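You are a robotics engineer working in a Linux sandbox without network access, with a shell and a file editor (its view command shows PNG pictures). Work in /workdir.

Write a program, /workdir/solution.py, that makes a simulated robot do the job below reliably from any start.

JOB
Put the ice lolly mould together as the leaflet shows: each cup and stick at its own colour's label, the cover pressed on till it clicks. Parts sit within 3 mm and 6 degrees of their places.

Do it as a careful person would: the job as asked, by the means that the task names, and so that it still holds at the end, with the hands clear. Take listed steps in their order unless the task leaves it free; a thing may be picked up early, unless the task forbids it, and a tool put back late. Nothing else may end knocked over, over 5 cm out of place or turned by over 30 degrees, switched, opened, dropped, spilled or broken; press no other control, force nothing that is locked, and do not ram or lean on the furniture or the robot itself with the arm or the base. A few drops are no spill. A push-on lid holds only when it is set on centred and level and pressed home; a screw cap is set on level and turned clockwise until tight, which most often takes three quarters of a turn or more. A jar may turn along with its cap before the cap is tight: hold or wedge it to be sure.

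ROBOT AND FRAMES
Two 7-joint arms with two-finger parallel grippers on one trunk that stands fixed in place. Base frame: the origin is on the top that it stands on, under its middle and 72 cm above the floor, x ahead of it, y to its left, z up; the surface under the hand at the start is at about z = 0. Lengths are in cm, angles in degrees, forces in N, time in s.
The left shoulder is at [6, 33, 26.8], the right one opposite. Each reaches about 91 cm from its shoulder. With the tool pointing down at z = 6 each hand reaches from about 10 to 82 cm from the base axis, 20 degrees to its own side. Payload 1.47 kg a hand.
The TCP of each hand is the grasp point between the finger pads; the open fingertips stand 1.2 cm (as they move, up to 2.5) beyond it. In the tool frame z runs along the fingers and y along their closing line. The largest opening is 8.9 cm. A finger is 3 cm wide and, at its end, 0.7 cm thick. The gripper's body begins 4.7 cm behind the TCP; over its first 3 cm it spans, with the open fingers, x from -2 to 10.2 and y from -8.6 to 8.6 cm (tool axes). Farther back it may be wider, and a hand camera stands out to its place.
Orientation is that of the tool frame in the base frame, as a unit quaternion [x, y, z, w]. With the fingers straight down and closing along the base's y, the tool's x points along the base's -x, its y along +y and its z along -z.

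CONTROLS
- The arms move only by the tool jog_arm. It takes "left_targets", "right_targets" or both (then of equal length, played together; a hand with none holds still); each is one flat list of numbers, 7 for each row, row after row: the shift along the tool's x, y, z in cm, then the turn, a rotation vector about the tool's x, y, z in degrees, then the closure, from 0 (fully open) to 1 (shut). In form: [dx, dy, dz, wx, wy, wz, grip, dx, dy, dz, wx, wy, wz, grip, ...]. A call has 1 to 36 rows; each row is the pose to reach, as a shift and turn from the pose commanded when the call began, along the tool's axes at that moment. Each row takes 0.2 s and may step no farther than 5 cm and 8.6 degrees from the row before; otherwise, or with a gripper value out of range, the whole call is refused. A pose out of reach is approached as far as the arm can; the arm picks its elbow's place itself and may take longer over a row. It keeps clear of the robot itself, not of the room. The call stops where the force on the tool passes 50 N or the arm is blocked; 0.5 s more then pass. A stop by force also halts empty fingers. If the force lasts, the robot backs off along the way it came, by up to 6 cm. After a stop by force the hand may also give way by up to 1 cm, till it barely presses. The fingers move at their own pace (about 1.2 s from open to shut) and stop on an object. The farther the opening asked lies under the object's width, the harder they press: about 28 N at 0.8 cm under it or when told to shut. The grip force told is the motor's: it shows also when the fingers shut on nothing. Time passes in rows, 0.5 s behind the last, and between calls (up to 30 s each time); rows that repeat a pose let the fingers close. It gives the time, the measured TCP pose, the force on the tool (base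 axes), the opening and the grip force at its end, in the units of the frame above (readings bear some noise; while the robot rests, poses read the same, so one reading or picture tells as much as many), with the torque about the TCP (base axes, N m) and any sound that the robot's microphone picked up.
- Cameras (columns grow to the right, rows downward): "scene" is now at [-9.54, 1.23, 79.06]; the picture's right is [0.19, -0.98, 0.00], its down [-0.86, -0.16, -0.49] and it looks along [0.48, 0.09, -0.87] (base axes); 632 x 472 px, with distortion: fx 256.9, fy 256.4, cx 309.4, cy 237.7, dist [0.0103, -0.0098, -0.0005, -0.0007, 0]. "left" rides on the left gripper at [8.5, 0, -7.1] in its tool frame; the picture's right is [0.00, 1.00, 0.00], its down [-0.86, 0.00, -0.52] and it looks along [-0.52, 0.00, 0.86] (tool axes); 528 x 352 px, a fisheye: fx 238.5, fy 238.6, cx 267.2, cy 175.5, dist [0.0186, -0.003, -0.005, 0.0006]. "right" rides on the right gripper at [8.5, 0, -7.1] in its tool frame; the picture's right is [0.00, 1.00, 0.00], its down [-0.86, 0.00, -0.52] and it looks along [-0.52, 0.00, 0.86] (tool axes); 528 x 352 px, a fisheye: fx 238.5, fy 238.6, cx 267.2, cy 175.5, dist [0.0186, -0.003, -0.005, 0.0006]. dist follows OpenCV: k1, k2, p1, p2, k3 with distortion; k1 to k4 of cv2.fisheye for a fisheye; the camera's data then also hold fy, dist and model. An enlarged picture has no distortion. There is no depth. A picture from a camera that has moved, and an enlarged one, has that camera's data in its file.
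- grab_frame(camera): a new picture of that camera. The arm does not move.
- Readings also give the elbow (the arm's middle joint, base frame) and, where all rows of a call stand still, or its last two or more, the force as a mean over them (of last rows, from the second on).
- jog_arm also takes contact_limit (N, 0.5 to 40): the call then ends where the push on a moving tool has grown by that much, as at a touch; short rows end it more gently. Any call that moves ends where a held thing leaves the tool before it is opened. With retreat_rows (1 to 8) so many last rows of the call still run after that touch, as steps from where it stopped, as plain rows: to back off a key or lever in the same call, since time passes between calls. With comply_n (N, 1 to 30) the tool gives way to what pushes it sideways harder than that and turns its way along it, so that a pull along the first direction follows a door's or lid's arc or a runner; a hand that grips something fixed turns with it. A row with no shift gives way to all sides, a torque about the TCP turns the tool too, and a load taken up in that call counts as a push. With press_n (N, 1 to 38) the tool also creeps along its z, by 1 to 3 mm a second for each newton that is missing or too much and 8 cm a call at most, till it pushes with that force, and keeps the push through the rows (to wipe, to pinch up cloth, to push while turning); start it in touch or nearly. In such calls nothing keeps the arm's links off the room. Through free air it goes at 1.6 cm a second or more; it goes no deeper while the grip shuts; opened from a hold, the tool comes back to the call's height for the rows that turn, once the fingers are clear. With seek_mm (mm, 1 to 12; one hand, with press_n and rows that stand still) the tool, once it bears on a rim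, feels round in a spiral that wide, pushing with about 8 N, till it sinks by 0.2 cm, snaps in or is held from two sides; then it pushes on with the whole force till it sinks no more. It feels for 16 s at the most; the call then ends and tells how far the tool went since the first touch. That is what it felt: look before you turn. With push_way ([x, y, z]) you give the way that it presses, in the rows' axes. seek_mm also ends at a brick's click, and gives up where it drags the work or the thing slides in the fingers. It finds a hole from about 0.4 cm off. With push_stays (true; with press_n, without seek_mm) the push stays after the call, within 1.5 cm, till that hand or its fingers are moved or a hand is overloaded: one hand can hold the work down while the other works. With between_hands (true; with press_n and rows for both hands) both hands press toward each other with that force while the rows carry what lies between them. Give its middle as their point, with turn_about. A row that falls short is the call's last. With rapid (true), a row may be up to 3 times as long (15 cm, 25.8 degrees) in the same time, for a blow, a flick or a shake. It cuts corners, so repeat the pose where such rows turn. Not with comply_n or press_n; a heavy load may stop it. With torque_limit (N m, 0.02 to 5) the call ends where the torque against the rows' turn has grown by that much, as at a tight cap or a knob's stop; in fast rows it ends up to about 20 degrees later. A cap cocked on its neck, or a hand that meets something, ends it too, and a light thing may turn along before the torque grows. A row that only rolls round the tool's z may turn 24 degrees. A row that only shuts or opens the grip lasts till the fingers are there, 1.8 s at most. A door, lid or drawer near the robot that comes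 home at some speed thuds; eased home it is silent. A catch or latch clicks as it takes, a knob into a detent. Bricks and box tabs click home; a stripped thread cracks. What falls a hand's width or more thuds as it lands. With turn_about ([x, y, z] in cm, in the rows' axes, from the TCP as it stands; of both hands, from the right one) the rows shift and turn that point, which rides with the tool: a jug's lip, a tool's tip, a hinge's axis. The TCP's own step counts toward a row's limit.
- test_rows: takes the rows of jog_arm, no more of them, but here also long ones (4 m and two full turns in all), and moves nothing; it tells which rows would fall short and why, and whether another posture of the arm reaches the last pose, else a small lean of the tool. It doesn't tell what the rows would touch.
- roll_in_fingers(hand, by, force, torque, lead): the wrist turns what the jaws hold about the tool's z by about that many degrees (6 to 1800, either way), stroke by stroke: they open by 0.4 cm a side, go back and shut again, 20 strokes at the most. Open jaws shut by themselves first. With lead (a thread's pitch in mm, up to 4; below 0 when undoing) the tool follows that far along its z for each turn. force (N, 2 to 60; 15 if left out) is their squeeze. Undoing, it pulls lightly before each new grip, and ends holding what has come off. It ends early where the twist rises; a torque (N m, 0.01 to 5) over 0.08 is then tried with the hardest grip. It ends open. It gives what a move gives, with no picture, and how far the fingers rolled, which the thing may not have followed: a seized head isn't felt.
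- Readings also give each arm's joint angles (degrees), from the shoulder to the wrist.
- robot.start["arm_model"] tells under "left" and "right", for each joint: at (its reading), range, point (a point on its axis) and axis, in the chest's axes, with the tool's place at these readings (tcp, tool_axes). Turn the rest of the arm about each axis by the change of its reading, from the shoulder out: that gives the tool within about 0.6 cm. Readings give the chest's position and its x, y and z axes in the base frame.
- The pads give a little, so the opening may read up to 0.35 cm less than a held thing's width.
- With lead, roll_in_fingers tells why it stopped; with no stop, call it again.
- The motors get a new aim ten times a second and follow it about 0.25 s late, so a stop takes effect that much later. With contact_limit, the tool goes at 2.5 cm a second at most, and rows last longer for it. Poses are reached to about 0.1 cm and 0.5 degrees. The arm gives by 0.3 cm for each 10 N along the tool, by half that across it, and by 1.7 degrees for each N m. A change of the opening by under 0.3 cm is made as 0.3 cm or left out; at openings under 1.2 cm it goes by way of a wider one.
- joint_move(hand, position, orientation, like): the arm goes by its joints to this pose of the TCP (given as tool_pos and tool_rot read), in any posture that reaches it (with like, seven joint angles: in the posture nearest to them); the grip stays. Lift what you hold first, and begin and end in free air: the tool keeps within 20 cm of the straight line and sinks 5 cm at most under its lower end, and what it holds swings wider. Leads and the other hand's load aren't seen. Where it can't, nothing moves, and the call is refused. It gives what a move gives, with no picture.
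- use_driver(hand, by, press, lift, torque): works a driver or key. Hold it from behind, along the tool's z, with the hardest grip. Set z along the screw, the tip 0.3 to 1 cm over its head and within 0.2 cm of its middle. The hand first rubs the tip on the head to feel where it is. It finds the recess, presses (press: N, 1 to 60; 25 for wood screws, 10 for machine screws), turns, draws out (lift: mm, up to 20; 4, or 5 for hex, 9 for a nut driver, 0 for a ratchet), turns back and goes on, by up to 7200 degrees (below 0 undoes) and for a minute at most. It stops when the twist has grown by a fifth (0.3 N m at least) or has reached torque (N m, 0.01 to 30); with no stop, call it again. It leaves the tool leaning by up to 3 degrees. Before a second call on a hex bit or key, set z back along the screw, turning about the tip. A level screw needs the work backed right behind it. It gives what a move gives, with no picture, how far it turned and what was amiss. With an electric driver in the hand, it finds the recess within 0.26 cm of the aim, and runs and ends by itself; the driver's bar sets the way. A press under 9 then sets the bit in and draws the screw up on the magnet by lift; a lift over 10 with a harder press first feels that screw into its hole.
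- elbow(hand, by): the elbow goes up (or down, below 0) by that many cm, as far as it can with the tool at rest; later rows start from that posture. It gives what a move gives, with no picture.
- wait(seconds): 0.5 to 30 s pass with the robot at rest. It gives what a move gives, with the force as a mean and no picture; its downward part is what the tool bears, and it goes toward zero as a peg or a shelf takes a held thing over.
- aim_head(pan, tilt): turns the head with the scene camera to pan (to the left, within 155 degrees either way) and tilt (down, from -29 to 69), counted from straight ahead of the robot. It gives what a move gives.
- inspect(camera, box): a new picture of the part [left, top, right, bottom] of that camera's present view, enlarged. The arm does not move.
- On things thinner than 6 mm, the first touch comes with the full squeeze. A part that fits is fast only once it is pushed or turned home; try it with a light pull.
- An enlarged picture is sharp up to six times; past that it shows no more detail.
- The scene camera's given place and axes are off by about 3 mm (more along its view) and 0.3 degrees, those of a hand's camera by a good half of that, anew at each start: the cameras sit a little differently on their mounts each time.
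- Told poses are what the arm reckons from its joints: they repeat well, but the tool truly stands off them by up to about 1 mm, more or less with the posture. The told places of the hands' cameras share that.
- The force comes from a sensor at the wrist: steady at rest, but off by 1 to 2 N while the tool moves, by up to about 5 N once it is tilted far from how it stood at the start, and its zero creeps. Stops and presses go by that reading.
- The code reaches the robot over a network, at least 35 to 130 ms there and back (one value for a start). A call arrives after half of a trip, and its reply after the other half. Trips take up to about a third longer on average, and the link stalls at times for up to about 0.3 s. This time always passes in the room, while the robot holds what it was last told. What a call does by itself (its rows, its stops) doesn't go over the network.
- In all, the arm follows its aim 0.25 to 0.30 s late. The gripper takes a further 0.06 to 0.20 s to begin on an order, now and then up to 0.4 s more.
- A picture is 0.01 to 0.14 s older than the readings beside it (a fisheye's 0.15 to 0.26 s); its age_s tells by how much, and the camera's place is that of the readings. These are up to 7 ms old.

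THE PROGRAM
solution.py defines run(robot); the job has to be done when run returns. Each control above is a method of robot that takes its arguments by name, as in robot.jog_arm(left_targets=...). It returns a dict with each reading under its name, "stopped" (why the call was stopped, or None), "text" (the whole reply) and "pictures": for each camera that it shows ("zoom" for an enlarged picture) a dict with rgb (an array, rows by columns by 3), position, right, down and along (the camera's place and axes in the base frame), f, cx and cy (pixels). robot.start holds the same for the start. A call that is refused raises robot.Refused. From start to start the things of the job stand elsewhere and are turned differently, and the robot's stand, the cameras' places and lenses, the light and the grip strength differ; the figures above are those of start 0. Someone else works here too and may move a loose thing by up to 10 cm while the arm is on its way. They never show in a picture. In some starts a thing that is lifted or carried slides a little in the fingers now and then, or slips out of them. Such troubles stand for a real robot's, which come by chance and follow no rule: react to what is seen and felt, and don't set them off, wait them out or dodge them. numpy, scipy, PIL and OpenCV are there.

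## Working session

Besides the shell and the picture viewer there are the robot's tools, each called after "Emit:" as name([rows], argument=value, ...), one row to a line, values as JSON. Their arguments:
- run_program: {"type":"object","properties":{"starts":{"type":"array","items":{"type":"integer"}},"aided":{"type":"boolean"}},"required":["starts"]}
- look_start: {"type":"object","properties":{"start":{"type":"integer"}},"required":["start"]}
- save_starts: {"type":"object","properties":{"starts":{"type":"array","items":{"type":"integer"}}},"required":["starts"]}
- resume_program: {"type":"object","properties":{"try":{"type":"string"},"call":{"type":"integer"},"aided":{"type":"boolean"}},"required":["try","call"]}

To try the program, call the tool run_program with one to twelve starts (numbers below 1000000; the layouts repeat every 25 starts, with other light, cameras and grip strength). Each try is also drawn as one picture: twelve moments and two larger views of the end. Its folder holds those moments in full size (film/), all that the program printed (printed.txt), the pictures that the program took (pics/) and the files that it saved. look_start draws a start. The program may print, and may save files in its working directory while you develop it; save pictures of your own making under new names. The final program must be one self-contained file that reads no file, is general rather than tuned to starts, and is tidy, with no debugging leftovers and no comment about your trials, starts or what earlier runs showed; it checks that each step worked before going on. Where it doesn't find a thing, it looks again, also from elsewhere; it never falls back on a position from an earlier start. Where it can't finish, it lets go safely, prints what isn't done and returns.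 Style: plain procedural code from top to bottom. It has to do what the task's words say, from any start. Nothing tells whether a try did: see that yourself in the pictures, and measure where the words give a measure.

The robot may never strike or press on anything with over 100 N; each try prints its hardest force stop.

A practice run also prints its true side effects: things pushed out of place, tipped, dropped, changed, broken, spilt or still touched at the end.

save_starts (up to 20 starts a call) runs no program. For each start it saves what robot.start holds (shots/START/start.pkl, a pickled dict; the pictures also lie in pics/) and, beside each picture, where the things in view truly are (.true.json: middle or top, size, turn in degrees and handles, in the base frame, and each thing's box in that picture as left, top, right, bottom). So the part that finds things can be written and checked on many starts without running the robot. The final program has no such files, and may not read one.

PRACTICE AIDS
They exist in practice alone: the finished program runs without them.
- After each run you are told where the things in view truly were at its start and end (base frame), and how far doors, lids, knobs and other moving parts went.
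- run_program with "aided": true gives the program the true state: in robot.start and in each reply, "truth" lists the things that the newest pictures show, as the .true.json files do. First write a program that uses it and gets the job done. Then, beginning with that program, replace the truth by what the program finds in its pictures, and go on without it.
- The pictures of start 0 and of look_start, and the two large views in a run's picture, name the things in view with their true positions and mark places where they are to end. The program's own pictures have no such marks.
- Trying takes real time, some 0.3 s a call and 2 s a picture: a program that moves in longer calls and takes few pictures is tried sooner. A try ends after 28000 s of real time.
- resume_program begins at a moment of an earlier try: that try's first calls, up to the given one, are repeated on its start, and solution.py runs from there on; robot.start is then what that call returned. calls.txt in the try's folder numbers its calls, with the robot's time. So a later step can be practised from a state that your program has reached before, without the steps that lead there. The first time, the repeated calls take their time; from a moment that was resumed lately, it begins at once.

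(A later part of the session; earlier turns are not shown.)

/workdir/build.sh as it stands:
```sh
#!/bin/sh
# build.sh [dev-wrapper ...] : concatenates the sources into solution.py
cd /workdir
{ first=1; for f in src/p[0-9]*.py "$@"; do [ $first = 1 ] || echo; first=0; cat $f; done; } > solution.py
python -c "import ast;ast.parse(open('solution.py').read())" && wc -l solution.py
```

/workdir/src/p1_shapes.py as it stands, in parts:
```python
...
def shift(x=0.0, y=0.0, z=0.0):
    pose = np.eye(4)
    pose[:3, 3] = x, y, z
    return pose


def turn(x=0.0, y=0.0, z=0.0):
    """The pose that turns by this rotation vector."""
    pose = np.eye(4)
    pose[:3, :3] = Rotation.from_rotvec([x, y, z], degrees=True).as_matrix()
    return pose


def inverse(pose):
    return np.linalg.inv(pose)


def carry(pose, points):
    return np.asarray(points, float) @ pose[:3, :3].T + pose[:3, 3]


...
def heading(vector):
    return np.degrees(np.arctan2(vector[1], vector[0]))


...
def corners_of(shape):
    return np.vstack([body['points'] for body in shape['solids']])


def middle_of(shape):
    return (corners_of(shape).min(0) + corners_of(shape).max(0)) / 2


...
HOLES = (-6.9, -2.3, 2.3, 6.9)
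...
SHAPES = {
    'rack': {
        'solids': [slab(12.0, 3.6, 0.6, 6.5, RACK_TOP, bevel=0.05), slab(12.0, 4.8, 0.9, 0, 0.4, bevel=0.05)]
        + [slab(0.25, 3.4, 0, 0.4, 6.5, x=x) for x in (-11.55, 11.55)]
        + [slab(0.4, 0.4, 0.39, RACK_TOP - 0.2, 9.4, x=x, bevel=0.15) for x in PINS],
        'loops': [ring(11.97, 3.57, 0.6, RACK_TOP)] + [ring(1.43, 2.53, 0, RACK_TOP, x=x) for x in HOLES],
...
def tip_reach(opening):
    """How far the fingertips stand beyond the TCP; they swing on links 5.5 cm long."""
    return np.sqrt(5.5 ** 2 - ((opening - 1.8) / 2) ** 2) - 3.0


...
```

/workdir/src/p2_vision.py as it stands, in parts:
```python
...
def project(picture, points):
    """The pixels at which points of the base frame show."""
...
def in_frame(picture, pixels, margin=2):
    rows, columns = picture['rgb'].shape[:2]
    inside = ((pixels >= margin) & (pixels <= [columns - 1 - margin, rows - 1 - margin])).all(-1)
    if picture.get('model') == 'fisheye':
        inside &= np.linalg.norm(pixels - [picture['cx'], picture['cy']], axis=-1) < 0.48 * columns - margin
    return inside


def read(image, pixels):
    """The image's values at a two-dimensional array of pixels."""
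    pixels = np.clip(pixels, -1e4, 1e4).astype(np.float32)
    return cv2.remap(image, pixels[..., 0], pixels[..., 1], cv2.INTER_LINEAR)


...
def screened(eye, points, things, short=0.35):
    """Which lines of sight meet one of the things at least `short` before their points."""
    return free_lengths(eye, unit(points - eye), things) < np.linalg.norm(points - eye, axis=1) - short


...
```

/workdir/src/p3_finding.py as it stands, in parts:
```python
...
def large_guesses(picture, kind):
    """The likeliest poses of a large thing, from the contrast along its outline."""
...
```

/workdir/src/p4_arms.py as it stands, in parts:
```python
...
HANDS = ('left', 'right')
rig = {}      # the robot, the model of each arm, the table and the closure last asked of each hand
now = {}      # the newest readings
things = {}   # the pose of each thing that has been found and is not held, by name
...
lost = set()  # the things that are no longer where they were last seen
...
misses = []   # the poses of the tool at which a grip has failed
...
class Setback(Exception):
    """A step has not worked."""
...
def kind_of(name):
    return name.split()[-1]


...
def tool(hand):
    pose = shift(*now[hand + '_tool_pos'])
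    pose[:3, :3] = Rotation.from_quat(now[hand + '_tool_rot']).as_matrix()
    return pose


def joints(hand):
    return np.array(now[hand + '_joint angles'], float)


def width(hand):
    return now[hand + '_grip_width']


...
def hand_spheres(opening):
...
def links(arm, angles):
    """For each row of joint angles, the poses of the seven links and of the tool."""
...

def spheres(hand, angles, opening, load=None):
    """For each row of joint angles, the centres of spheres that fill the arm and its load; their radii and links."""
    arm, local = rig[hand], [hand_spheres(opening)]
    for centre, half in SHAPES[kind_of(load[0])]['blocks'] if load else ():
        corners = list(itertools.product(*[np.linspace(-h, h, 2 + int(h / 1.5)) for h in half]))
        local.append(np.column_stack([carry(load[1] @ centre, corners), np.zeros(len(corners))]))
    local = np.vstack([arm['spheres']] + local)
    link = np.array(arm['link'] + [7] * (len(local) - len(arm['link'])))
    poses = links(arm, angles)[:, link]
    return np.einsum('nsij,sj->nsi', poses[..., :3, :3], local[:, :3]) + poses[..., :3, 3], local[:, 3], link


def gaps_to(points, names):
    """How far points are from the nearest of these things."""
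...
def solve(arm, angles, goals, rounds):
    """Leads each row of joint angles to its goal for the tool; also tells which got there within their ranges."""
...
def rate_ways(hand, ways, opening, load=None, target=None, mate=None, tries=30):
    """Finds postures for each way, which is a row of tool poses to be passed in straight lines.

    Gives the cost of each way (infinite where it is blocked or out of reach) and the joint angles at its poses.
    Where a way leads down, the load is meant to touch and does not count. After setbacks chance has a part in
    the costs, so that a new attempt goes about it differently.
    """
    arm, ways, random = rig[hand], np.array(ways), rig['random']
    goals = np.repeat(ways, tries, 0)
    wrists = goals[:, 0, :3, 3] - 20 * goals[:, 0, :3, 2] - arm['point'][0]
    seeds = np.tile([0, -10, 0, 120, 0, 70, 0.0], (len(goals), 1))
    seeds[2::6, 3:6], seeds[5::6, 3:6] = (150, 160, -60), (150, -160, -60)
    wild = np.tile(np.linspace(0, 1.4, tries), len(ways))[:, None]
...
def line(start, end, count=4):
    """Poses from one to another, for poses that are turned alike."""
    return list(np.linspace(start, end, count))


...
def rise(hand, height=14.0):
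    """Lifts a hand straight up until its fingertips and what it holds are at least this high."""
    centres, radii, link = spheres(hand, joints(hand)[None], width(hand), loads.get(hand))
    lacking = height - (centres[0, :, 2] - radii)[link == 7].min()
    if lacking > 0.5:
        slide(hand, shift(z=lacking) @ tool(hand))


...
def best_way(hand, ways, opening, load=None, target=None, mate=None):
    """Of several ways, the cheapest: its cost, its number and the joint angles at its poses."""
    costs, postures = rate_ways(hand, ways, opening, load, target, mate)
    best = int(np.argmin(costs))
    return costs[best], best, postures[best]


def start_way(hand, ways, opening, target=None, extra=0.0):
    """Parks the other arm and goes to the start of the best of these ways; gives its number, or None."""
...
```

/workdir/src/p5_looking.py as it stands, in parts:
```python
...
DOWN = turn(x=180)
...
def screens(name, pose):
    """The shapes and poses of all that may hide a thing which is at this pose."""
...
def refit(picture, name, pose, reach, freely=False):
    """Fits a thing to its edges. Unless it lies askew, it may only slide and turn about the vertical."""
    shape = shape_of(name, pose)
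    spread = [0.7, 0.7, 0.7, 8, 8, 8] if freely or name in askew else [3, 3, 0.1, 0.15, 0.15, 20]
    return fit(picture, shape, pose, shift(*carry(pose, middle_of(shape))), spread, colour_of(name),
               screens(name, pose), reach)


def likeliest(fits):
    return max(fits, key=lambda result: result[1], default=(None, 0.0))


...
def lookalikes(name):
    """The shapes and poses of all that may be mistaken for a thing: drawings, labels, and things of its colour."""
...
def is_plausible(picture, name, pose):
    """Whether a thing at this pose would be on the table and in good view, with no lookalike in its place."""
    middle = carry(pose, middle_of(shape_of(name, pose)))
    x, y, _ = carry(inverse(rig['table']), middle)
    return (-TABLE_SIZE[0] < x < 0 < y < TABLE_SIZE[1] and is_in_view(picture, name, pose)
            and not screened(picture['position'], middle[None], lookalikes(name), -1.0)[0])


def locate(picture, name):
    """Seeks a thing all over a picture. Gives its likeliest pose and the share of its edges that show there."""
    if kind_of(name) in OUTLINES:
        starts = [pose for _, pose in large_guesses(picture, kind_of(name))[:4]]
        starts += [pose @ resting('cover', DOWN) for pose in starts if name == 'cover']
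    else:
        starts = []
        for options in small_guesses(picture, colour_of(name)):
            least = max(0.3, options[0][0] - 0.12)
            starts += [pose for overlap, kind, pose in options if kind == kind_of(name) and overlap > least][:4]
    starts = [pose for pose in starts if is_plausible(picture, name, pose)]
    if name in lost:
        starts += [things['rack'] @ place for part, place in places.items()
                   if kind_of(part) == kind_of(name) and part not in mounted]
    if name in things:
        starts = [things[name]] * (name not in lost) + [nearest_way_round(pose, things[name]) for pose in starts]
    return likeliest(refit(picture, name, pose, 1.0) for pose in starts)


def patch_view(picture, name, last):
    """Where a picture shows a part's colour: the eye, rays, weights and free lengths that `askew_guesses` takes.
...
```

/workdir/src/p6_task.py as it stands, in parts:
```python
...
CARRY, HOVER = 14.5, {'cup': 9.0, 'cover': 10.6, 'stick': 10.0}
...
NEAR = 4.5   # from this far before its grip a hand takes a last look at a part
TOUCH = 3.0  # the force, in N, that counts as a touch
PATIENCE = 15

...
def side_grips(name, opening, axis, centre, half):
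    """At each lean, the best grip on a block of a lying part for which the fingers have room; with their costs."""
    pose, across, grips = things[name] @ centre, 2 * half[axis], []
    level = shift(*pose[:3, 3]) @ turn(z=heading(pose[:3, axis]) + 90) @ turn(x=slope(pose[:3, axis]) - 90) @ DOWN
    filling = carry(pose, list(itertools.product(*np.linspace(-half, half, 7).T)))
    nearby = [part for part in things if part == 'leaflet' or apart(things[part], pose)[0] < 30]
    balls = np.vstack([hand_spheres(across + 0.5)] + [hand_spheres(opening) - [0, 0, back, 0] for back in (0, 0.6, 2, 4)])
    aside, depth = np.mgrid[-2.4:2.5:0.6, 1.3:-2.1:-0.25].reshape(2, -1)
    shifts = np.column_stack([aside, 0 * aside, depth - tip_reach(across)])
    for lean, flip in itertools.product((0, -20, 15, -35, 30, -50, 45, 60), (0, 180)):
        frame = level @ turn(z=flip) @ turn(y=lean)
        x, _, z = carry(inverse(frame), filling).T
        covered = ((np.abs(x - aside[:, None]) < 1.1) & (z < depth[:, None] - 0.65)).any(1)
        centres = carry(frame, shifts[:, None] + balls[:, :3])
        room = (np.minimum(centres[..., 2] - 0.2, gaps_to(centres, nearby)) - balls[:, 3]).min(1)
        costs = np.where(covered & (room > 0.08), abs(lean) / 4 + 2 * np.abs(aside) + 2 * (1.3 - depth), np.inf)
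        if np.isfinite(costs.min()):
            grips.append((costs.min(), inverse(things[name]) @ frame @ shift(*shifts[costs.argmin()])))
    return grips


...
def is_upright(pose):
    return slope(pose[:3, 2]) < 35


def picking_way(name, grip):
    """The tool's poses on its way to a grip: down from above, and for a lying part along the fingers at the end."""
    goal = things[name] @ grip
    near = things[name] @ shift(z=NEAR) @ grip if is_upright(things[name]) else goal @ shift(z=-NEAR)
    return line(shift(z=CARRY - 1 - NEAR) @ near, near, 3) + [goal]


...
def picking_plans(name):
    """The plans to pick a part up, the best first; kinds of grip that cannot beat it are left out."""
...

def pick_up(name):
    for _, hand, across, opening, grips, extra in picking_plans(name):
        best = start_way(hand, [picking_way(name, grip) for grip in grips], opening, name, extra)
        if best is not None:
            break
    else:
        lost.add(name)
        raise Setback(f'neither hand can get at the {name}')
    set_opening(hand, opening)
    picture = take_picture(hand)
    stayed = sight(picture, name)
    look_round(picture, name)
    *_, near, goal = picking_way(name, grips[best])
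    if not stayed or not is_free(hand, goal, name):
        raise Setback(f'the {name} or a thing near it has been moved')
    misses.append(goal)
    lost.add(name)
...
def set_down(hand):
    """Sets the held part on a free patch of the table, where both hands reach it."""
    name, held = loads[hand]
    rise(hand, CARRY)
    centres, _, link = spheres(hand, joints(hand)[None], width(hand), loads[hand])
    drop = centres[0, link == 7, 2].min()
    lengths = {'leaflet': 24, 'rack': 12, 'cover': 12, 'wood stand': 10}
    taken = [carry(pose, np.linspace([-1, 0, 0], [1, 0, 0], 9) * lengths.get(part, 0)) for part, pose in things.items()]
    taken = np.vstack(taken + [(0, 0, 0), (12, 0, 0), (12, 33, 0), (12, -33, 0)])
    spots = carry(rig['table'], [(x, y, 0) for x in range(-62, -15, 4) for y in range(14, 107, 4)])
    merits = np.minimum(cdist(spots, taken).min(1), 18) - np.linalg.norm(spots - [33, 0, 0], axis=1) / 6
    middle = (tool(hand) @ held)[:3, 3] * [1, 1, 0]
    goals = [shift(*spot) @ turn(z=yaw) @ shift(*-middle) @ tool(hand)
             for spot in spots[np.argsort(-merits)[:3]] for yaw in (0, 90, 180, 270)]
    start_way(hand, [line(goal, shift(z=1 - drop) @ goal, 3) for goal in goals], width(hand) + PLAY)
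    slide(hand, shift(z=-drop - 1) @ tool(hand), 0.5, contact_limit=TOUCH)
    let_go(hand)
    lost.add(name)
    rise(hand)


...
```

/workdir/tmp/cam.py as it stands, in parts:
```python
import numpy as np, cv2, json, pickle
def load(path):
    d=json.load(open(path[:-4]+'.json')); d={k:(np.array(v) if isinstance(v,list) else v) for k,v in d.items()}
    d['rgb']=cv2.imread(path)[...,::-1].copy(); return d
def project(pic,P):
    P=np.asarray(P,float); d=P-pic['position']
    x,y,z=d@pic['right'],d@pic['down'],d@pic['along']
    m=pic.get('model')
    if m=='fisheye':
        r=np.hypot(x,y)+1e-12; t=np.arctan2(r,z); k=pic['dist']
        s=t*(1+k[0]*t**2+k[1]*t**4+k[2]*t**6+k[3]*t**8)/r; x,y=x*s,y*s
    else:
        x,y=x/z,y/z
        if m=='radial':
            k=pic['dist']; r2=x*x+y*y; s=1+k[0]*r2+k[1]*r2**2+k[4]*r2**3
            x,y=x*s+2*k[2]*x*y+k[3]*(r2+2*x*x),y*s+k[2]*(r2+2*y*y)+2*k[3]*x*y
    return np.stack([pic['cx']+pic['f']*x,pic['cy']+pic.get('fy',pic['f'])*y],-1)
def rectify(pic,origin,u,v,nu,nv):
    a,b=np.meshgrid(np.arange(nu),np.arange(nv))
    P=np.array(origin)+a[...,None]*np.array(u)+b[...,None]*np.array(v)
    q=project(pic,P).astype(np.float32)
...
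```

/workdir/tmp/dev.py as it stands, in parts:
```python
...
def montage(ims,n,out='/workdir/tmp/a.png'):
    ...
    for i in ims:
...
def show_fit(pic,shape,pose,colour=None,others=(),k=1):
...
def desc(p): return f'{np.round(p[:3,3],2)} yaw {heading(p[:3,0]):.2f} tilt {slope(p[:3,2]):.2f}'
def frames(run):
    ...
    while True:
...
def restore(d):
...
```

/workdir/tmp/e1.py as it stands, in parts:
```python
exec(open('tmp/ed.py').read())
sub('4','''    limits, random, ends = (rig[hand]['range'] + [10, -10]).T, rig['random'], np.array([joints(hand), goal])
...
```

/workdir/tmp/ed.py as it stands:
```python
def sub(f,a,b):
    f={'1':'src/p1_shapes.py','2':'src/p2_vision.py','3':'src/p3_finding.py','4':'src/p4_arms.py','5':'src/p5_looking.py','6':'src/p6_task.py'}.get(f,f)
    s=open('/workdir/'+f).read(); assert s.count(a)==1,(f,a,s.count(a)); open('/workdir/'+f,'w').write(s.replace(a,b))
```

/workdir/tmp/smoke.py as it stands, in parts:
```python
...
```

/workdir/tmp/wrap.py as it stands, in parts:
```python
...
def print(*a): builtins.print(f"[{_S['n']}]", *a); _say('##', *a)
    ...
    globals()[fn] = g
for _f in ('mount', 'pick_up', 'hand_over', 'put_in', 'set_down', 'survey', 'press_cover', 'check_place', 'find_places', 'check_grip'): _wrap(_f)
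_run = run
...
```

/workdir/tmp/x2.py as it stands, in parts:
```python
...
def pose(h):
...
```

```bash
cd /workdir && cat src/p2_vision.py | sed -n 60,193p; cat > tmp/v8.py <<'E'
exec(open('tmp/dev.py').read())
F=frames('025_start200'); d=[d for d in F if d['n']==112][0]; p=restore(d)
print(desc(things['rack']), desc(d['truth']['rack']))
for s,g in large_guesses(p,'rack'):
    a,b=refit(p,'rack',g,1.0); print(round(s,2),desc(g),is_plausible(p,'rack',g),desc(a),round(b,2))
a,b=refit(p,'rack',things['rack'],1.0); print(desc(a),b)
a,b=refit(p,'rack',d['truth']['rack'],1.0); print(desc(a),b)
montage([show_fit(p,SHAPES['rack'],a,None,screens('rack',a),2)],1)
E
export OMP_NUM_THREADS=1; python tmp/v8.py
```

```text
        red, green, blue = cv2.split(np.log(rgb + 8))
        if name in HUES:
            (first, low, high, last), (pale, rich) = HUES[name]
            picture[name] = (ramp(hue, first, low) * ramp(hue, last, high)
                             * ramp(saturation, pale, rich) * ramp(value, 10, 22))
        else:
            picture[name] = {'dark': ramp(value, 90, 40), 'pale': ramp(saturation, 0.2, 0.1) * ramp(value, 55, 85),
                             'red': red - green,
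                             'grey': 2 * (green - red) + 0.5 * blue, 'wood': ramp(green - blue, 0.3, 0.5)}[name]
    return picture[name]


# For each colour: the hues at which its match begins, is full, falls off and ends; and likewise its saturation.
HUES = {'yellow': ((32, 39, 55, 64), (0.35, 0.6)), 'purple': ((235, 255, 314, 337), (0.15, 0.35)),
        'green': ((60, 75, 125, 145), (0.2, 0.4)), 'orange': ((8, 15, 28, 35), (0.53, 0.77))}
# What is left of each colour where glare makes it pale, as weights of red, green and blue.
CASTS = {'yellow': (0, 1, -1), 'purple': (0, -1, 1), 'green': (-0.5, 1, -0.5), 'orange': (1, -1, 0)}

# ---------------------------------------------------------------- fitting a shape to its edges


def free_lengths(eye, rays, things):
    """How far each line of sight goes till it meets one of the (shape, pose) things."""
    lengths = np.full(len(rays), np.inf)
    for shape, pose in things:
        origin, turned = carry(inverse(pose), eye), rays @ pose[:3, :3]
        for body in shape['solids']:
            normals, offsets = body['planes'][:, :3], body['planes'][:, 3]
            rate = turned @ normals.T + 1e-12
            meet = -(normals @ origin + offsets) / rate
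            enter, leave = np.where(rate < 0, meet, 0).max(1), np.where(rate > 0, meet, np.inf).min(1)
            lengths = np.minimum(lengths, np.where(enter < leave, enter, np.inf))
    return lengths


def screened(eye, points, things, short=0.35):
    """Which lines of sight meet one of the things at least `short` before their points."""
    return free_lengths(eye, unit(points - eye), things) < np.linalg.norm(points - eye, axis=1) - short


def edge_points(picture, shape, pose, others):
    """Points on the shape's visible edges in its own frame, their outward directions, and which are on its outline."""
    eye = carry(inverse(pose), picture['position'])
    lines = [(loop, False) for loop in shape['loops'] if np.linalg.det(loop[:3] - eye) < 0]
    for body in shape['solids']:
        rays = body['points'] - eye
        toward = unit(rays).mean(0)
        flat = rays @ np.linalg.svd(toward[None])[2][1:].T / (rays @ toward)[:, None]
        lines.append((body['points'][cv2.convexHull(flat.astype(np.float32), returnPoints=False).ravel()], True))
    points, outward, is_rim = [], [], []
    for line, rim in lines:
        steps = np.roll(line, -1, 0) - line
        pixels = project(picture, carry(pose, line))
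        lengths = np.minimum(np.linalg.norm(np.roll(pixels, -1, 0) - pixels, axis=1), 600) + 1e-6
        marks = np.arange(2, lengths.sum(), np.clip(lengths.sum() / 40, 2.5, 7))
        index = np.searchsorted(np.cumsum(lengths), marks)
        share = 1 - (np.cumsum(lengths)[index] - marks) / lengths[index]
        on_line = line[index] + share[:, None] * steps[index]
        across = unit(np.cross(steps[index], on_line - eye))
        points.append(on_line)
        outward.append(across * np.sign((across * (on_line - line.mean(0))).sum(1, keepdims=True)))
        is_rim.append(np.full(len(marks), rim))
    points, outward, is_rim = np.vstack(points), np.vstack(outward), np.concatenate(is_rim)
    world, beside = carry(pose, points), carry(pose, points + 0.08 * outward)
    keep = in_frame(picture, project(picture, world), 4)
    keep &= ~np.where(is_rim, screened(picture['position'], beside, [(shape, pose)], -1e3),
                      screened(picture['position'], world, [(shape, pose)], 0.5))
    for side in (-0.12, 0.12):
        keep &= ~screened(picture['position'], carry(pose, points + side * outward), others)
    return points[keep], outward[keep], is_rim[keep]


def edge_offsets(picture, pixels, normals, window, colour, is_rim):
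    """How far along its normal the likeliest edge lies from each pixel, and how clear it is.

    On the outline, the colour has to fade outward.
    """
    steps = np.arange(-int(2.5 * window) - 4, int(2.5 * window) + 5)
    sideways = normals[:, ::-1] * [1.5, -1.5]
    lanes = [pixels[:, None] + k * sideways[:, None] + steps[:, None] * normals[:, None] for k in (-1, 0, 1)]
    rgb = picture['rgb'].astype(np.float32)
    blur = max(0.8, window / 6)
    profile = cv2.GaussianBlur(sum(read(rgb, lane) for lane in lanes) / 3, (2 * int(3 * blur) + 1, 1), blur)
    strength = np.linalg.norm(np.gradient(profile, axis=1), axis=2) * blur
    clear = strength / (strength + 5)
    if colour:
        match, gap = sum(read(tint(picture, colour), lane) for lane in lanes) / 3, int(2.5 + blur)
        cast = profile @ CASTS.get(colour, (0, 0, 0))
        fades = [np.roll(values, gap, 1) - np.roll(values, -gap, 1) for values in (match, cast)]
        clear[is_rim] *= np.maximum(ramp(fades[0], 0.05, 0.5), 0.8 * ramp(fades[1], 3, 12))[is_rim]
    clear *= (strength >= np.roll(strength, 1, 1)) & (strength > np.roll(strength, -1, 1))
    best = 3 + np.argmax((clear * np.exp(-0.5 * (steps / window) ** 2))[:, 3:-3], 1)
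    rows = np.arange(len(pixels))
    before, peak, after = (strength[rows, best + k] for k in (-1, 0, 1))
    fraction = np.clip(0.5 * (after - before) / (2 * peak - before - after + 1e-6), -0.5, 0.5)
    return steps[best] + fraction, clear[rows, best]


def fit(picture, shape, pose, frame, spread, colour=None, others=(), reach=0.6):
    """Moves a shape onto its edges in the picture.

    It may shift along and turn about the axes of `frame` by about the six values of `spread`, and the edges
    are sought `reach` far. Gives the new pose and the share of its visible edges that were found, which is 0
    where they enclose another part's colour.
    """
    scale = picture['f'] / np.linalg.norm(pose[:3, 3] - picture['position'])
    stiffness = np.diag(1 / np.square(spread))
    change, moved, found = np.zeros(6), pose, 0.0
    for window in np.geomspace(max(reach * scale, 3), 1.6, 6):
        points, outward, is_rim = edge_points(picture, shape, moved, others)
        if len(points) < 15:
            return pose, 0.0
        for _ in range(3):
            world = carry(moved, points)
            pixels = project(picture, world)
            rates = np.stack([project(picture, world + 0.01 * axis) - pixels for axis in np.eye(3)], 2) / 0.01
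            normals = unit(np.einsum('nij,nj->ni', rates, outward @ moved[:3, :3].T))
            offsets, clear = edge_offsets(picture, pixels, normals, window, colour, is_rim)
            pull = np.einsum('ni,nij->nj', normals, rates)
            lever = world - carry(frame, change[:3])
            rows = np.hstack([pull @ frame[:3, :3], np.radians(np.cross(lever, pull)) @ frame[:3, :3]])
            step = np.zeros(6)
            for _ in range(3):
                weights = clear / (1 + ((offsets - rows @ step) / (0.6 * window)) ** 2) * 40 / window / len(points)
                step = np.linalg.solve(rows.T * weights @ rows + stiffness,
                                       rows.T * weights @ offsets - stiffness @ change)
            change += step
            moved = frame @ shift(*change[:3]) @ turn(*change[3:]) @ inverse(frame) @ pose
        found = np.mean((np.abs(offsets - rows @ step) < 1.0 + 0.025 * scale) & (clear > 0.3))
    if colour in HUES:
        within = project(picture, carry(moved, points - 0.15 * outward))[None]
        matches = {name: read(tint(picture, name), within).mean() for name in HUES}
        found *= max(matches.values()) < matches[colour] + 0.15
    return moved, float(found)
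[39.48  9.61 -0.09] yaw -14.90 tilt 0.01 [40.5  8.9  0. ] yaw -16.00 tilt 0.00
0.81 [41.  9.  0.] yaw -15.00 tilt 0.00 False [ 4.055e+01  9.140e+00 -4.000e-02] yaw -15.39 tilt 0.03 0.96
0.68 [36. 10.  0.] yaw -15.00 tilt 0.00 True [ 3.616e+01  1.041e+01 -2.000e-02] yaw -15.60 tilt 0.01 0.73
0.61 [45.  8.  0.] yaw -12.00 tilt 0.00 False [ 4.497e+01  7.920e+00 -3.000e-02] yaw -15.51 tilt 0.02 0.81
0.58 [-19. -26.   0.] yaw -84.00 tilt 0.00 False [-1.954e+01 -2.656e+01  1.000e-02] yaw -94.49 tilt 0.01 0.38
0.56 [-14. -27.   0.] yaw -63.00 tilt 0.00 False [-1.308e+01 -2.661e+01  1.000e-02] yaw -61.93 tilt 0.00 0.36
[38.82  9.61 -0.06] yaw -15.53 tilt 0.01 0.6262295081967213
[40.54  9.13 -0.05] yaw -15.41 tilt 0.03 0.9525423728813559
```

```bash
cd /workdir && cat >> tmp/v8.py <<'E'
g=large_guesses(p,'rack')[0][1]
corners=carry(g,corners_of(SHAPES['rack']))
print(in_frame(p,project(p,corners)).mean(), screened(p['position'],corners,screens('rack',g)).mean(), screened(p['position'],carry(g,middle_of(SHAPES['rack']))[None],lookalikes('rack'),-1.0))
E
export OMP_NUM_THREADS=1; python tmp/v8.py | tail -1
```

```text
0.59375 0.024305555555555556 [False]
```

View /workdir/tmp/a.png

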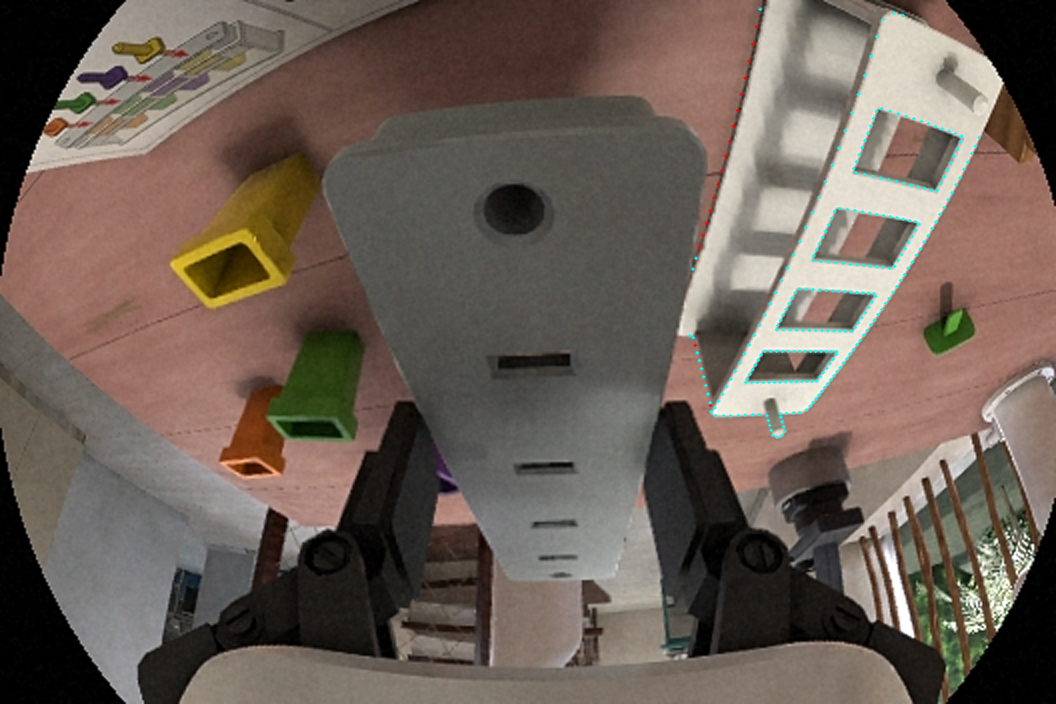

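```bash
cd /workdir && python - <<'E'
exec(open('tmp/ed.py').read())
sub('5','''    return likeliest(refit(picture, name, pose, 1.0) for pose in starts)


def patch_view''','''    pose, share = likeliest(refit(picture, name, pose, 1.0) for pose in starts)
    if name == 'rack' and 0.4 < share < 0.9:  # its row of holes also fits when it is one hole off
        others = [refit(picture, name, pose @ shift(side * (HOLES[1] - HOLES[0])), 1.0) for side in (-1, 1)]
        return likeliest([(pose, share)] + [(moved, found - 0.08) for moved, found in others])
    return pose, share


def patch_view''')
E
cat >> tmp/v8.py <<'E'
a,b=locate(p,'rack'); print(desc(a),b)
E
export OMP_NUM_THREADS=1; python tmp/v8.py | tail -1; for s in 202 219 217 223; do echo == $s; cat runs/025_start$s/printed.txt | cut -c1-110 | uniq -c -f1; grep "locate rack\|ASKEW\|locate cover" runs/025_start$s/log.txt | tail -4 | cut -c1-170; done
```

```text
[40.54  9.13 -0.05] yaw -15.39 tilt 0.04 0.8725423728813559
== 202
      1 [22] Trying again: TEST DROP of the cover at u=0.0.
      1 [63] Trying again: TEST DROP of the cover at u=0.6.
      4 [73] Trying again: neither hand can get at the cover.
      2 [119] Trying again: the cover is not where it was.
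      4 [142] Trying again: neither hand can get at the cover.
      1 [189] Trying again: the cover or a thing near it has been moved.
      1 [189] Trying again: neither hand can get at the cover.
      1 [207] Trying again: the cover is not where it was.
      1 [223] Giving up: the fingers met something on their way to the cover. Not in place: yellow cup, purple cup, gr
      1 [226] mounted 0 pictures 82 real 691 sim 466.1
      locate cover (41.57 4.68 0.01 yaw -82.4 tilt 0.0) share 0.46 err 1.55 0.49 -2.33 ang 74.0 truetilt 74 0.4s
      ASKEW cover views 2 (41.56 5.15 5.82 yaw -85.2 tilt 75.9) share 0.76 err 1.53 0.95 3.48 ang 109.8 truetilt 74 1.3s
      locate cover (41.70 4.64 5.79 yaw -84.9 tilt 76.1) share 0.77 err 1.67 0.45 3.45 ang 108.2 truetilt 74 0.3s
      locate rack (44.98 11.46 -0.05 yaw -85.3 tilt 0.0) share 0.94 err 0.18 0.06 -0.05 ang 0.4 truetilt 0 0.7s
== 219
      1 [21] Trying again: the cover has been moved.
      1 [43] Trying again: TEST DROP of the cover at u=0.6.
     13 [53] Trying again: neither hand can get at the cover.
      1 [169] Giving up: neither hand can get at the cover. Not in place: yellow cup, purple cup, green cup, orange cu
      1 [172] mounted 0 pictures 70 real 778 sim 500.7
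      locate cover (30.03 -5.51 0.00 yaw -90.7 tilt 0.0) share 0.85 err 0.63 -0.01 0.00 ang 0.7 truetilt 0 0.5s
      locate cover (30.02 -5.49 0.01 yaw -90.7 tilt 0.0) share 0.85 err 0.62 0.01 0.01 ang 0.7 truetilt 0 0.3s
      locate cover (29.32 -5.27 0.00 yaw -90.5 tilt 0.0) share 0.95 err -0.08 0.23 0.00 ang 0.5 truetilt 0 0.6s
      ASKEW cover views 2 (29.45 -5.35 0.29 yaw 89.7 tilt 3.6) share 0.92 err 0.05 0.15 0.29 ang 3.6 truetilt 0 0.7s
== 217
      1 [23] Trying again: TEST DROP of the cover at u=0.5.
     14 [29] Trying again: neither hand can get at the cover.
      1 [156] Giving up: neither hand can get at the cover. Not in place: yellow cup, purple cup, green cup, orange cu
      1 [159] mounted 0 pictures 65 real 743 sim 478.1
      locate cover (29.62 13.10 -0.01 yaw -77.1 tilt 0.0) share 0.85 err 0.42 -0.32 -0.26 ang 1.3 truetilt 1 0.4s
      locate cover (29.63 13.10 -0.01 yaw -77.1 tilt 0.0) share 0.78 err 0.43 -0.31 -0.26 ang 1.4 truetilt 1 0.4s
      locate cover (29.00 13.07 0.01 yaw -78.3 tilt 0.0) share 0.87 err -0.19 -0.35 -0.24 ang 1.0 truetilt 1 0.4s
      ASKEW cover views 2 (29.96 8.76 2.13 yaw 104.0 tilt 173.7) share 0.45 err 0.77 -4.65 1.88 ang 174.0 truetilt 1 0.4s
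== 223
      1 [27] Trying again: TEST DROP of the cover at u=0.4.
      1 [64] Trying again: TEST DROP of the cover at u=0.1.
     13 [79] Trying again: neither hand can get at the cover.
      1 [231] Giving up: neither hand can get at the cover. Not in place: yellow cup, purple cup, green cup, orange cu
      1 [235] mounted 0 pictures 70 real 861 sim 597.5
      locate cover (34.75 14.30 0.01 yaw 84.6 tilt 0.0) share 0.83 err 0.25 0.02 -0.24 ang 1.7 truetilt 1 0.5s
      locate cover (35.19 18.88 0.00 yaw 84.5 tilt 0.0) share 0.57 err 0.69 4.60 -0.25 ang 1.8 truetilt 1 0.4s
      locate cover (34.65 14.33 0.03 yaw 85.0 tilt 0.0) share 0.91 err 0.16 0.04 -0.22 ang 1.4 truetilt 1 0.3s
      ASKEW cover views 2 (34.49 14.33 2.83 yaw 85.4 tilt 168.4) share 0.71 err -0.01 0.05 2.58 ang 168.5 truetilt 1 0.6s
```

```bash
cd /workdir && cat > tmp/v9.py <<'E'
exec(open('tmp/dev.py').read())
ims=[]
for s in (202,217,219,223):
    F=frames(f'025_start{s}'); D=[d for d in F if d['camera']!='scene']
    d=D[-2] if s!=202 else D[-1]; p=restore(d); t=d['truth']
    ims.append(p['rgb'][:352])
    rel=inverse(t['rack'])@t['cover'] if 'rack' in t and 'cover' in t else None
    print(s, rel is not None and desc(rel), desc(things['rack']))
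montage(ims,2)
E
export OMP_NUM_THREADS=1; python tmp/v9.py
```

```text
202 [ 6.76 -5.38  2.34] yaw 3.00 tilt 74.00 [44.98 11.46 -0.05] yaw -85.35 tilt 0.04
217 [-4.62 -5.92  0.25] yaw -169.00 tilt 1.00 [35.48  8.57 -0.08] yaw -89.21 tilt 0.02
219 [-1.51  9.73  0.  ] yaw 3.00 tilt 0.00 [ 3.983e+01 -4.590e+00 -2.000e-02] yaw -93.49 tilt 0.08
223 [ 3.72 -5.84  0.25] yaw -3.00 tilt 1.00 [40.51 17.89 -0.12] yaw -90.49 tilt 0.09
```

View /workdir/tmp/a.png

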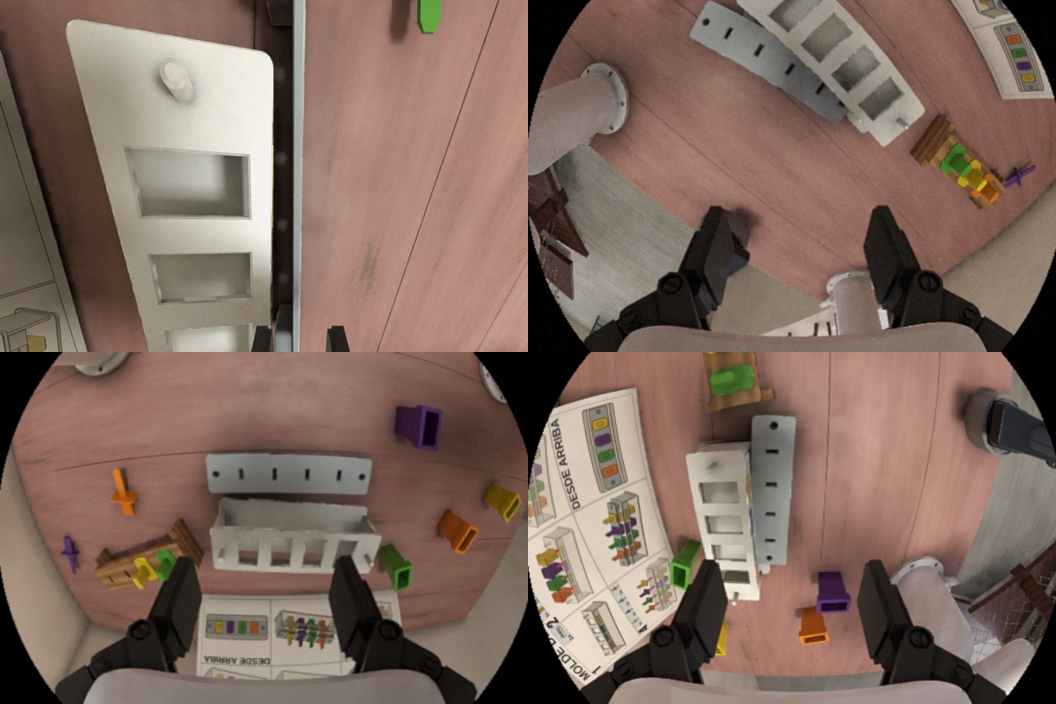

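```bash
cd /workdir && cat > tmp/e2.py <<'E'
exec(open('tmp/ed.py').read())
sub('4','''def spheres(hand, angles, opening, load=None):
    """For each row of joint angles, the centres of spheres that fill the arm and its load; their radii and links."""
    arm, local = rig[hand], [hand_spheres(opening)]
    for centre, half in SHAPES[kind_of(load[0])]['blocks'] if load else ():
        corners = list(itertools.product(*[np.linspace(-h, h, 2 + int(h / 1.5)) for h in half]))
        local.append(np.column_stack([carry(load[1] @ centre, corners), np.zeros(len(corners))]))
    local = np.vstack([arm['spheres']] + local)
''','''def filling(name, pose):
    """Points all through a part that is at this pose."""
    return np.vstack([carry(pose @ centre, list(itertools.product(*[np.linspace(-h, h, 2 + int(h / 1.5)) for h in half])))
                      for centre, half in SHAPES[kind_of(name)]['blocks']])


def spheres(hand, angles, opening, load=None):
    """For each row of joint angles, the centres of spheres that fill the arm and its load; their radii and links."""
    arm, points = rig[hand], filling(*load) if load else np.zeros((0, 3))
    local = np.vstack([arm['spheres'], hand_spheres(opening), np.column_stack([points, np.zeros(len(points))])])
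''')
sub('6','''    filling = carry(pose, list(itertools.product(*np.linspace(-half, half, 7).T)))
''','''    points = carry(pose, list(itertools.product(*np.linspace(-half, half, 7).T)))
''')
sub('6','carry(inverse(frame), filling).T','carry(inverse(frame), points).T')
sub('6','''def pick_up(name):
    for _, hand, across, opening, grips, extra in picking_plans(name):
        best = start_way(hand, [picking_way(name, grip) for grip in grips], opening, name, extra)
        if best is not None:
            break
    else:
        lost.add(name)
        raise Setback(f'neither hand can get at the {name}')
''','''def pull_clear(name):
    """Pulls a part over the table and away from its neighbours, with the shut fingertips on its top."""
    points, middle = filling(name, things[name]), carry(things[name], middle_of(SHAPES[kind_of(name)]))
    if points[:, 2].min() > 1.5 or kind_of(name) == 'stick' and is_upright(things[name]):
        return
    steps = np.array([carry(turn(z=yaw), [PULL, 0, 0]) for yaw in range(0, 360, 30)])
    gaps = gaps_to(points + np.linspace(0.2 * steps, steps, 5)[:, :, None], things.keys() - {name}).min(2)
    merits = np.minimum(gaps, 5).sum(0) - np.linalg.norm(middle + steps - WITHIN_REACH, axis=1) / 3
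    step = steps[np.argmax(merits + rig['random'].uniform(0, rig['setbacks'] / 2, len(steps)))]
    touches = [shift(*middle[:2], points[:, 2].max()) @ turn(z=heading(step) + yaw) @ DOWN @ turn(y=lean)
               @ shift(z=-tip_reach(0)) for lean in (0, -20, 20) for yaw in range(0, 360, 45)]
    ways = [line(shift(z=CARRY - 3) @ touch, touch, 3) + [shift(*step) @ touch] for touch in touches]
    hand = min(HANDS, key=lambda hand: best_way(hand, ways, 0, None, name, [])[0])
    best = start_way(hand, ways, 0, name)
    if best is None:
        return
    before = things[name]
    stayed = sight(take_picture(hand), name)
    lost.add(name)
    if stayed:
        touch = shift(*(things[name] - before)[:2, 3]) @ touches[best]
        set_opening(hand, 0)
        if slide(hand, shift(z=0.5 - points[:, 2].max()) @ touch, 0.5, contact_limit=TOUCH)['stopped']:
            slide(hand, shift(*step) @ tool(hand), 0.4, press_n=2 * TOUCH, push_way=(-tool(hand)[2, :3]).tolist())
        rise(hand)


def pick_up(name):
    for _, hand, across, opening, grips, extra in picking_plans(name) if len(misses) < 4 else ():
        best = start_way(hand, [picking_way(name, grip) for grip in grips], opening, name, extra)
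        if best is not None:
            break
    else:
        del misses[:-1]
        if rig['setbacks']:
            pull_clear(name)
        lost.add(name)
        raise Setback(f'there was no room to grip the {name}')
''')
sub('6','''TOUCH = 3.0  # the force, in N, that counts as a touch
''','''PULL = 7.0   # how far a part is pulled from where it cannot be gripped
TOUCH = 3.0  # the force, in N, that counts as a touch
WITHIN_REACH = np.array([33.0, 0.0, 0.0])  # the middle of the patch that both hands reach well
''')
sub('6','np.linalg.norm(spots - [33, 0, 0], axis=1) / 6','np.linalg.norm(spots - WITHIN_REACH, axis=1) / 6')
E
python tmp/e2.py; cat > tmp/v10.py <<'E'
exec(open('tmp/dev.py').read())
np.set_printoptions(precision=1,suppress=True,linewidth=200)
def put(hand,q):
    p=links(rig[hand],q[None])[0,7]
    now[hand+'_joint angles']=list(q); now[hand+'_tool_pos']=list(p[:3,3]); now[hand+'_tool_rot']=Rotation.from_matrix(p[:3,:3]).as_quat(); rig[hand]['aim']=p
def swing(hand,q): put(hand,q)
def set_opening(hand,w): now[hand+'_grip_width']=w
def take_picture(*a): return None
def sight(*a): return True
def slide(hand,goal,*a,**k):
    print('slide',hand,desc(goal),k); put(hand,solve(rig[hand],joints(hand)[None],goal[None],20)[0][0]); return {'stopped':1}
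for s in (202,217,219,223):
    F=frames(f'025_start{s}'); D=[d for d in F if d['camera']!='scene']
    d=D[-2] if s!=202 else D[-1]; p=restore(d); rig['setbacks']=1
    for h in HANDS: rig[h]['range'][3,0]=30
    things['cover']=d['truth']['cover']
    print(s,desc(things['cover']),desc(things['rack'])); t=time.time()
    pull_clear('cover'); print(time.time()-t)
E
export OMP_NUM_THREADS=1; python tmp/v10.py
```

```text
202 [40.   4.2  2.3] yaw -82.00 tilt 74.00 [45.  11.5 -0.1] yaw -85.35 tilt 0.04
slide right [39.9  5.1  2.9] yaw -0.00 tilt 180.00 {'contact_limit': 3.0}
slide right [32.9  5.1  2.9] yaw -0.00 tilt 180.00 {'press_n': 6.0, 'push_way': [1.0449558189462658e-16, -6.013259778666216e-17, 1.0]}
slide right [32.9  5.1 16.4] yaw -0.00 tilt 180.00 {}
1.845958948135376
217 [29.2 13.4  0.2] yaw 102.00 tilt 1.00 [35.5  8.6 -0.1] yaw -89.21 tilt 0.02
slide left [29.2 13.4  2.9] yaw -0.00 tilt 180.00 {'contact_limit': 3.0}
slide left [22.2 13.4  2.9] yaw -0.00 tilt 180.00 {'press_n': 6.0, 'push_way': [-2.0156450243189526e-16, -3.6503668934761244e-16, 1.0]}
slide left [22.2 13.4 16.4] yaw -0.00 tilt 180.00 {}
1.7868993282318115
219 [29.4 -5.5  0. ] yaw 90.00 tilt 0.00 [39.8 -4.6 -0. ] yaw -93.49 tilt 0.08
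slide left [29.4 -5.5  2.9] yaw -60.00 tilt 180.00 {'contact_limit': 3.0}
slide left [23.3 -9.   2.9] yaw -60.00 tilt 180.00 {'press_n': 6.0, 'push_way': [2.31683118195661e-17, -1.50188333065227e-16, 1.0]}
slide left [23.3 -9.  16.4] yaw -60.00 tilt 180.00 {}
1.9874236583709717
223 [34.5 14.3  0.2] yaw -94.00 tilt 1.00 [40.5 17.9 -0.1] yaw -90.49 tilt 0.09
slide left [33.7 14.3  2.8] yaw -0.00 tilt 160.00 {'contact_limit': 3.0}
slide left [26.7 14.3  2.8] yaw -0.00 tilt 160.00 {'press_n': 6.0, 'push_way': [-0.3420201433256686, -2.8802954688628194e-16, 0.9396926207859085]}
slide left [26.7 14.3 16.7] yaw 0.00 tilt 160.00 {}
1.8049418926239014
```

```bash
cd /workdir && python - <<'E'
exec(open('tmp/ed.py').read())
sub('6','''        if slide(hand, shift(z=0.5 - points[:, 2].max()) @ touch, 0.5, contact_limit=TOUCH)['stopped']:
''','''        reply = slide(hand, shift(z=0.5 - points[:, 2].max()) @ touch, 0.5, contact_limit=TOUCH)
        if reply['stopped'] and tool(hand)[2, 3] < touch[2, 3] + 0.8:
''')
sub('tmp/wrap.py',"'find_places', 'check_grip')","'find_places', 'check_grip', 'pull_clear')")
E
export OMP_NUM_THREADS=1; python tmp/smoke.py 016_start1 023_start181 2>&1 | tail -8 | cut -c1-200; python tmp/fake.py 8 19 6 2>&1 | tail -12 | cut -c1-200; ./build.sh tmp/wrap.py tmp/drop3.py
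```

```text
016_start1 rra:0.89/0.4 wst:0.73 ycu:0.99/0.4 pcu:0.95/0.3 gcu:1.00/0.4 ocu:1.00/0.3 cco:0.87/0.3 yst:1.00/0.2 pst:0.87/0.4 gst:1.00/0.4 ost:0.94/0.3
023_start181 LEAFLET! rra:0.86/0.1 wst:0.24! ycu:0.99/0.1 pcu:0.99/0.1 gcu:1.00/0.1 ocu:1.00/0.1 cco:0.82/0.1 yst:0.00! pst:1.00/0.1 gst:0.54! ost:0.00!
Trying again: the green stick has to be gripped anew to pass it on.
8 yC:l0 pC:l0 gC:l0 oC:l0 cover:r0 yS:l0 pS:l0 gS:l0/2.2 gS:l0/1.3 gS:r4[[-0.6 -0.8  0.2]] oS:l0 153 35
19 yC:l0 pC:l0 gC:l0 oC:l0 cover:l0 yS:r0 pS:r0/1.3 pS:l3[[-0.3  0.9  0.2]] gS:l0 oS:l0/1.3 oS:r3[[-0.8 -0.5  0.3]] 138 23
6 yC:l0 pC:l0 gC:l0 oC:l0 cover:r0 yS:l0 pS:l0 gS:l0 oS:l0 124 19
1825 solution.py
```

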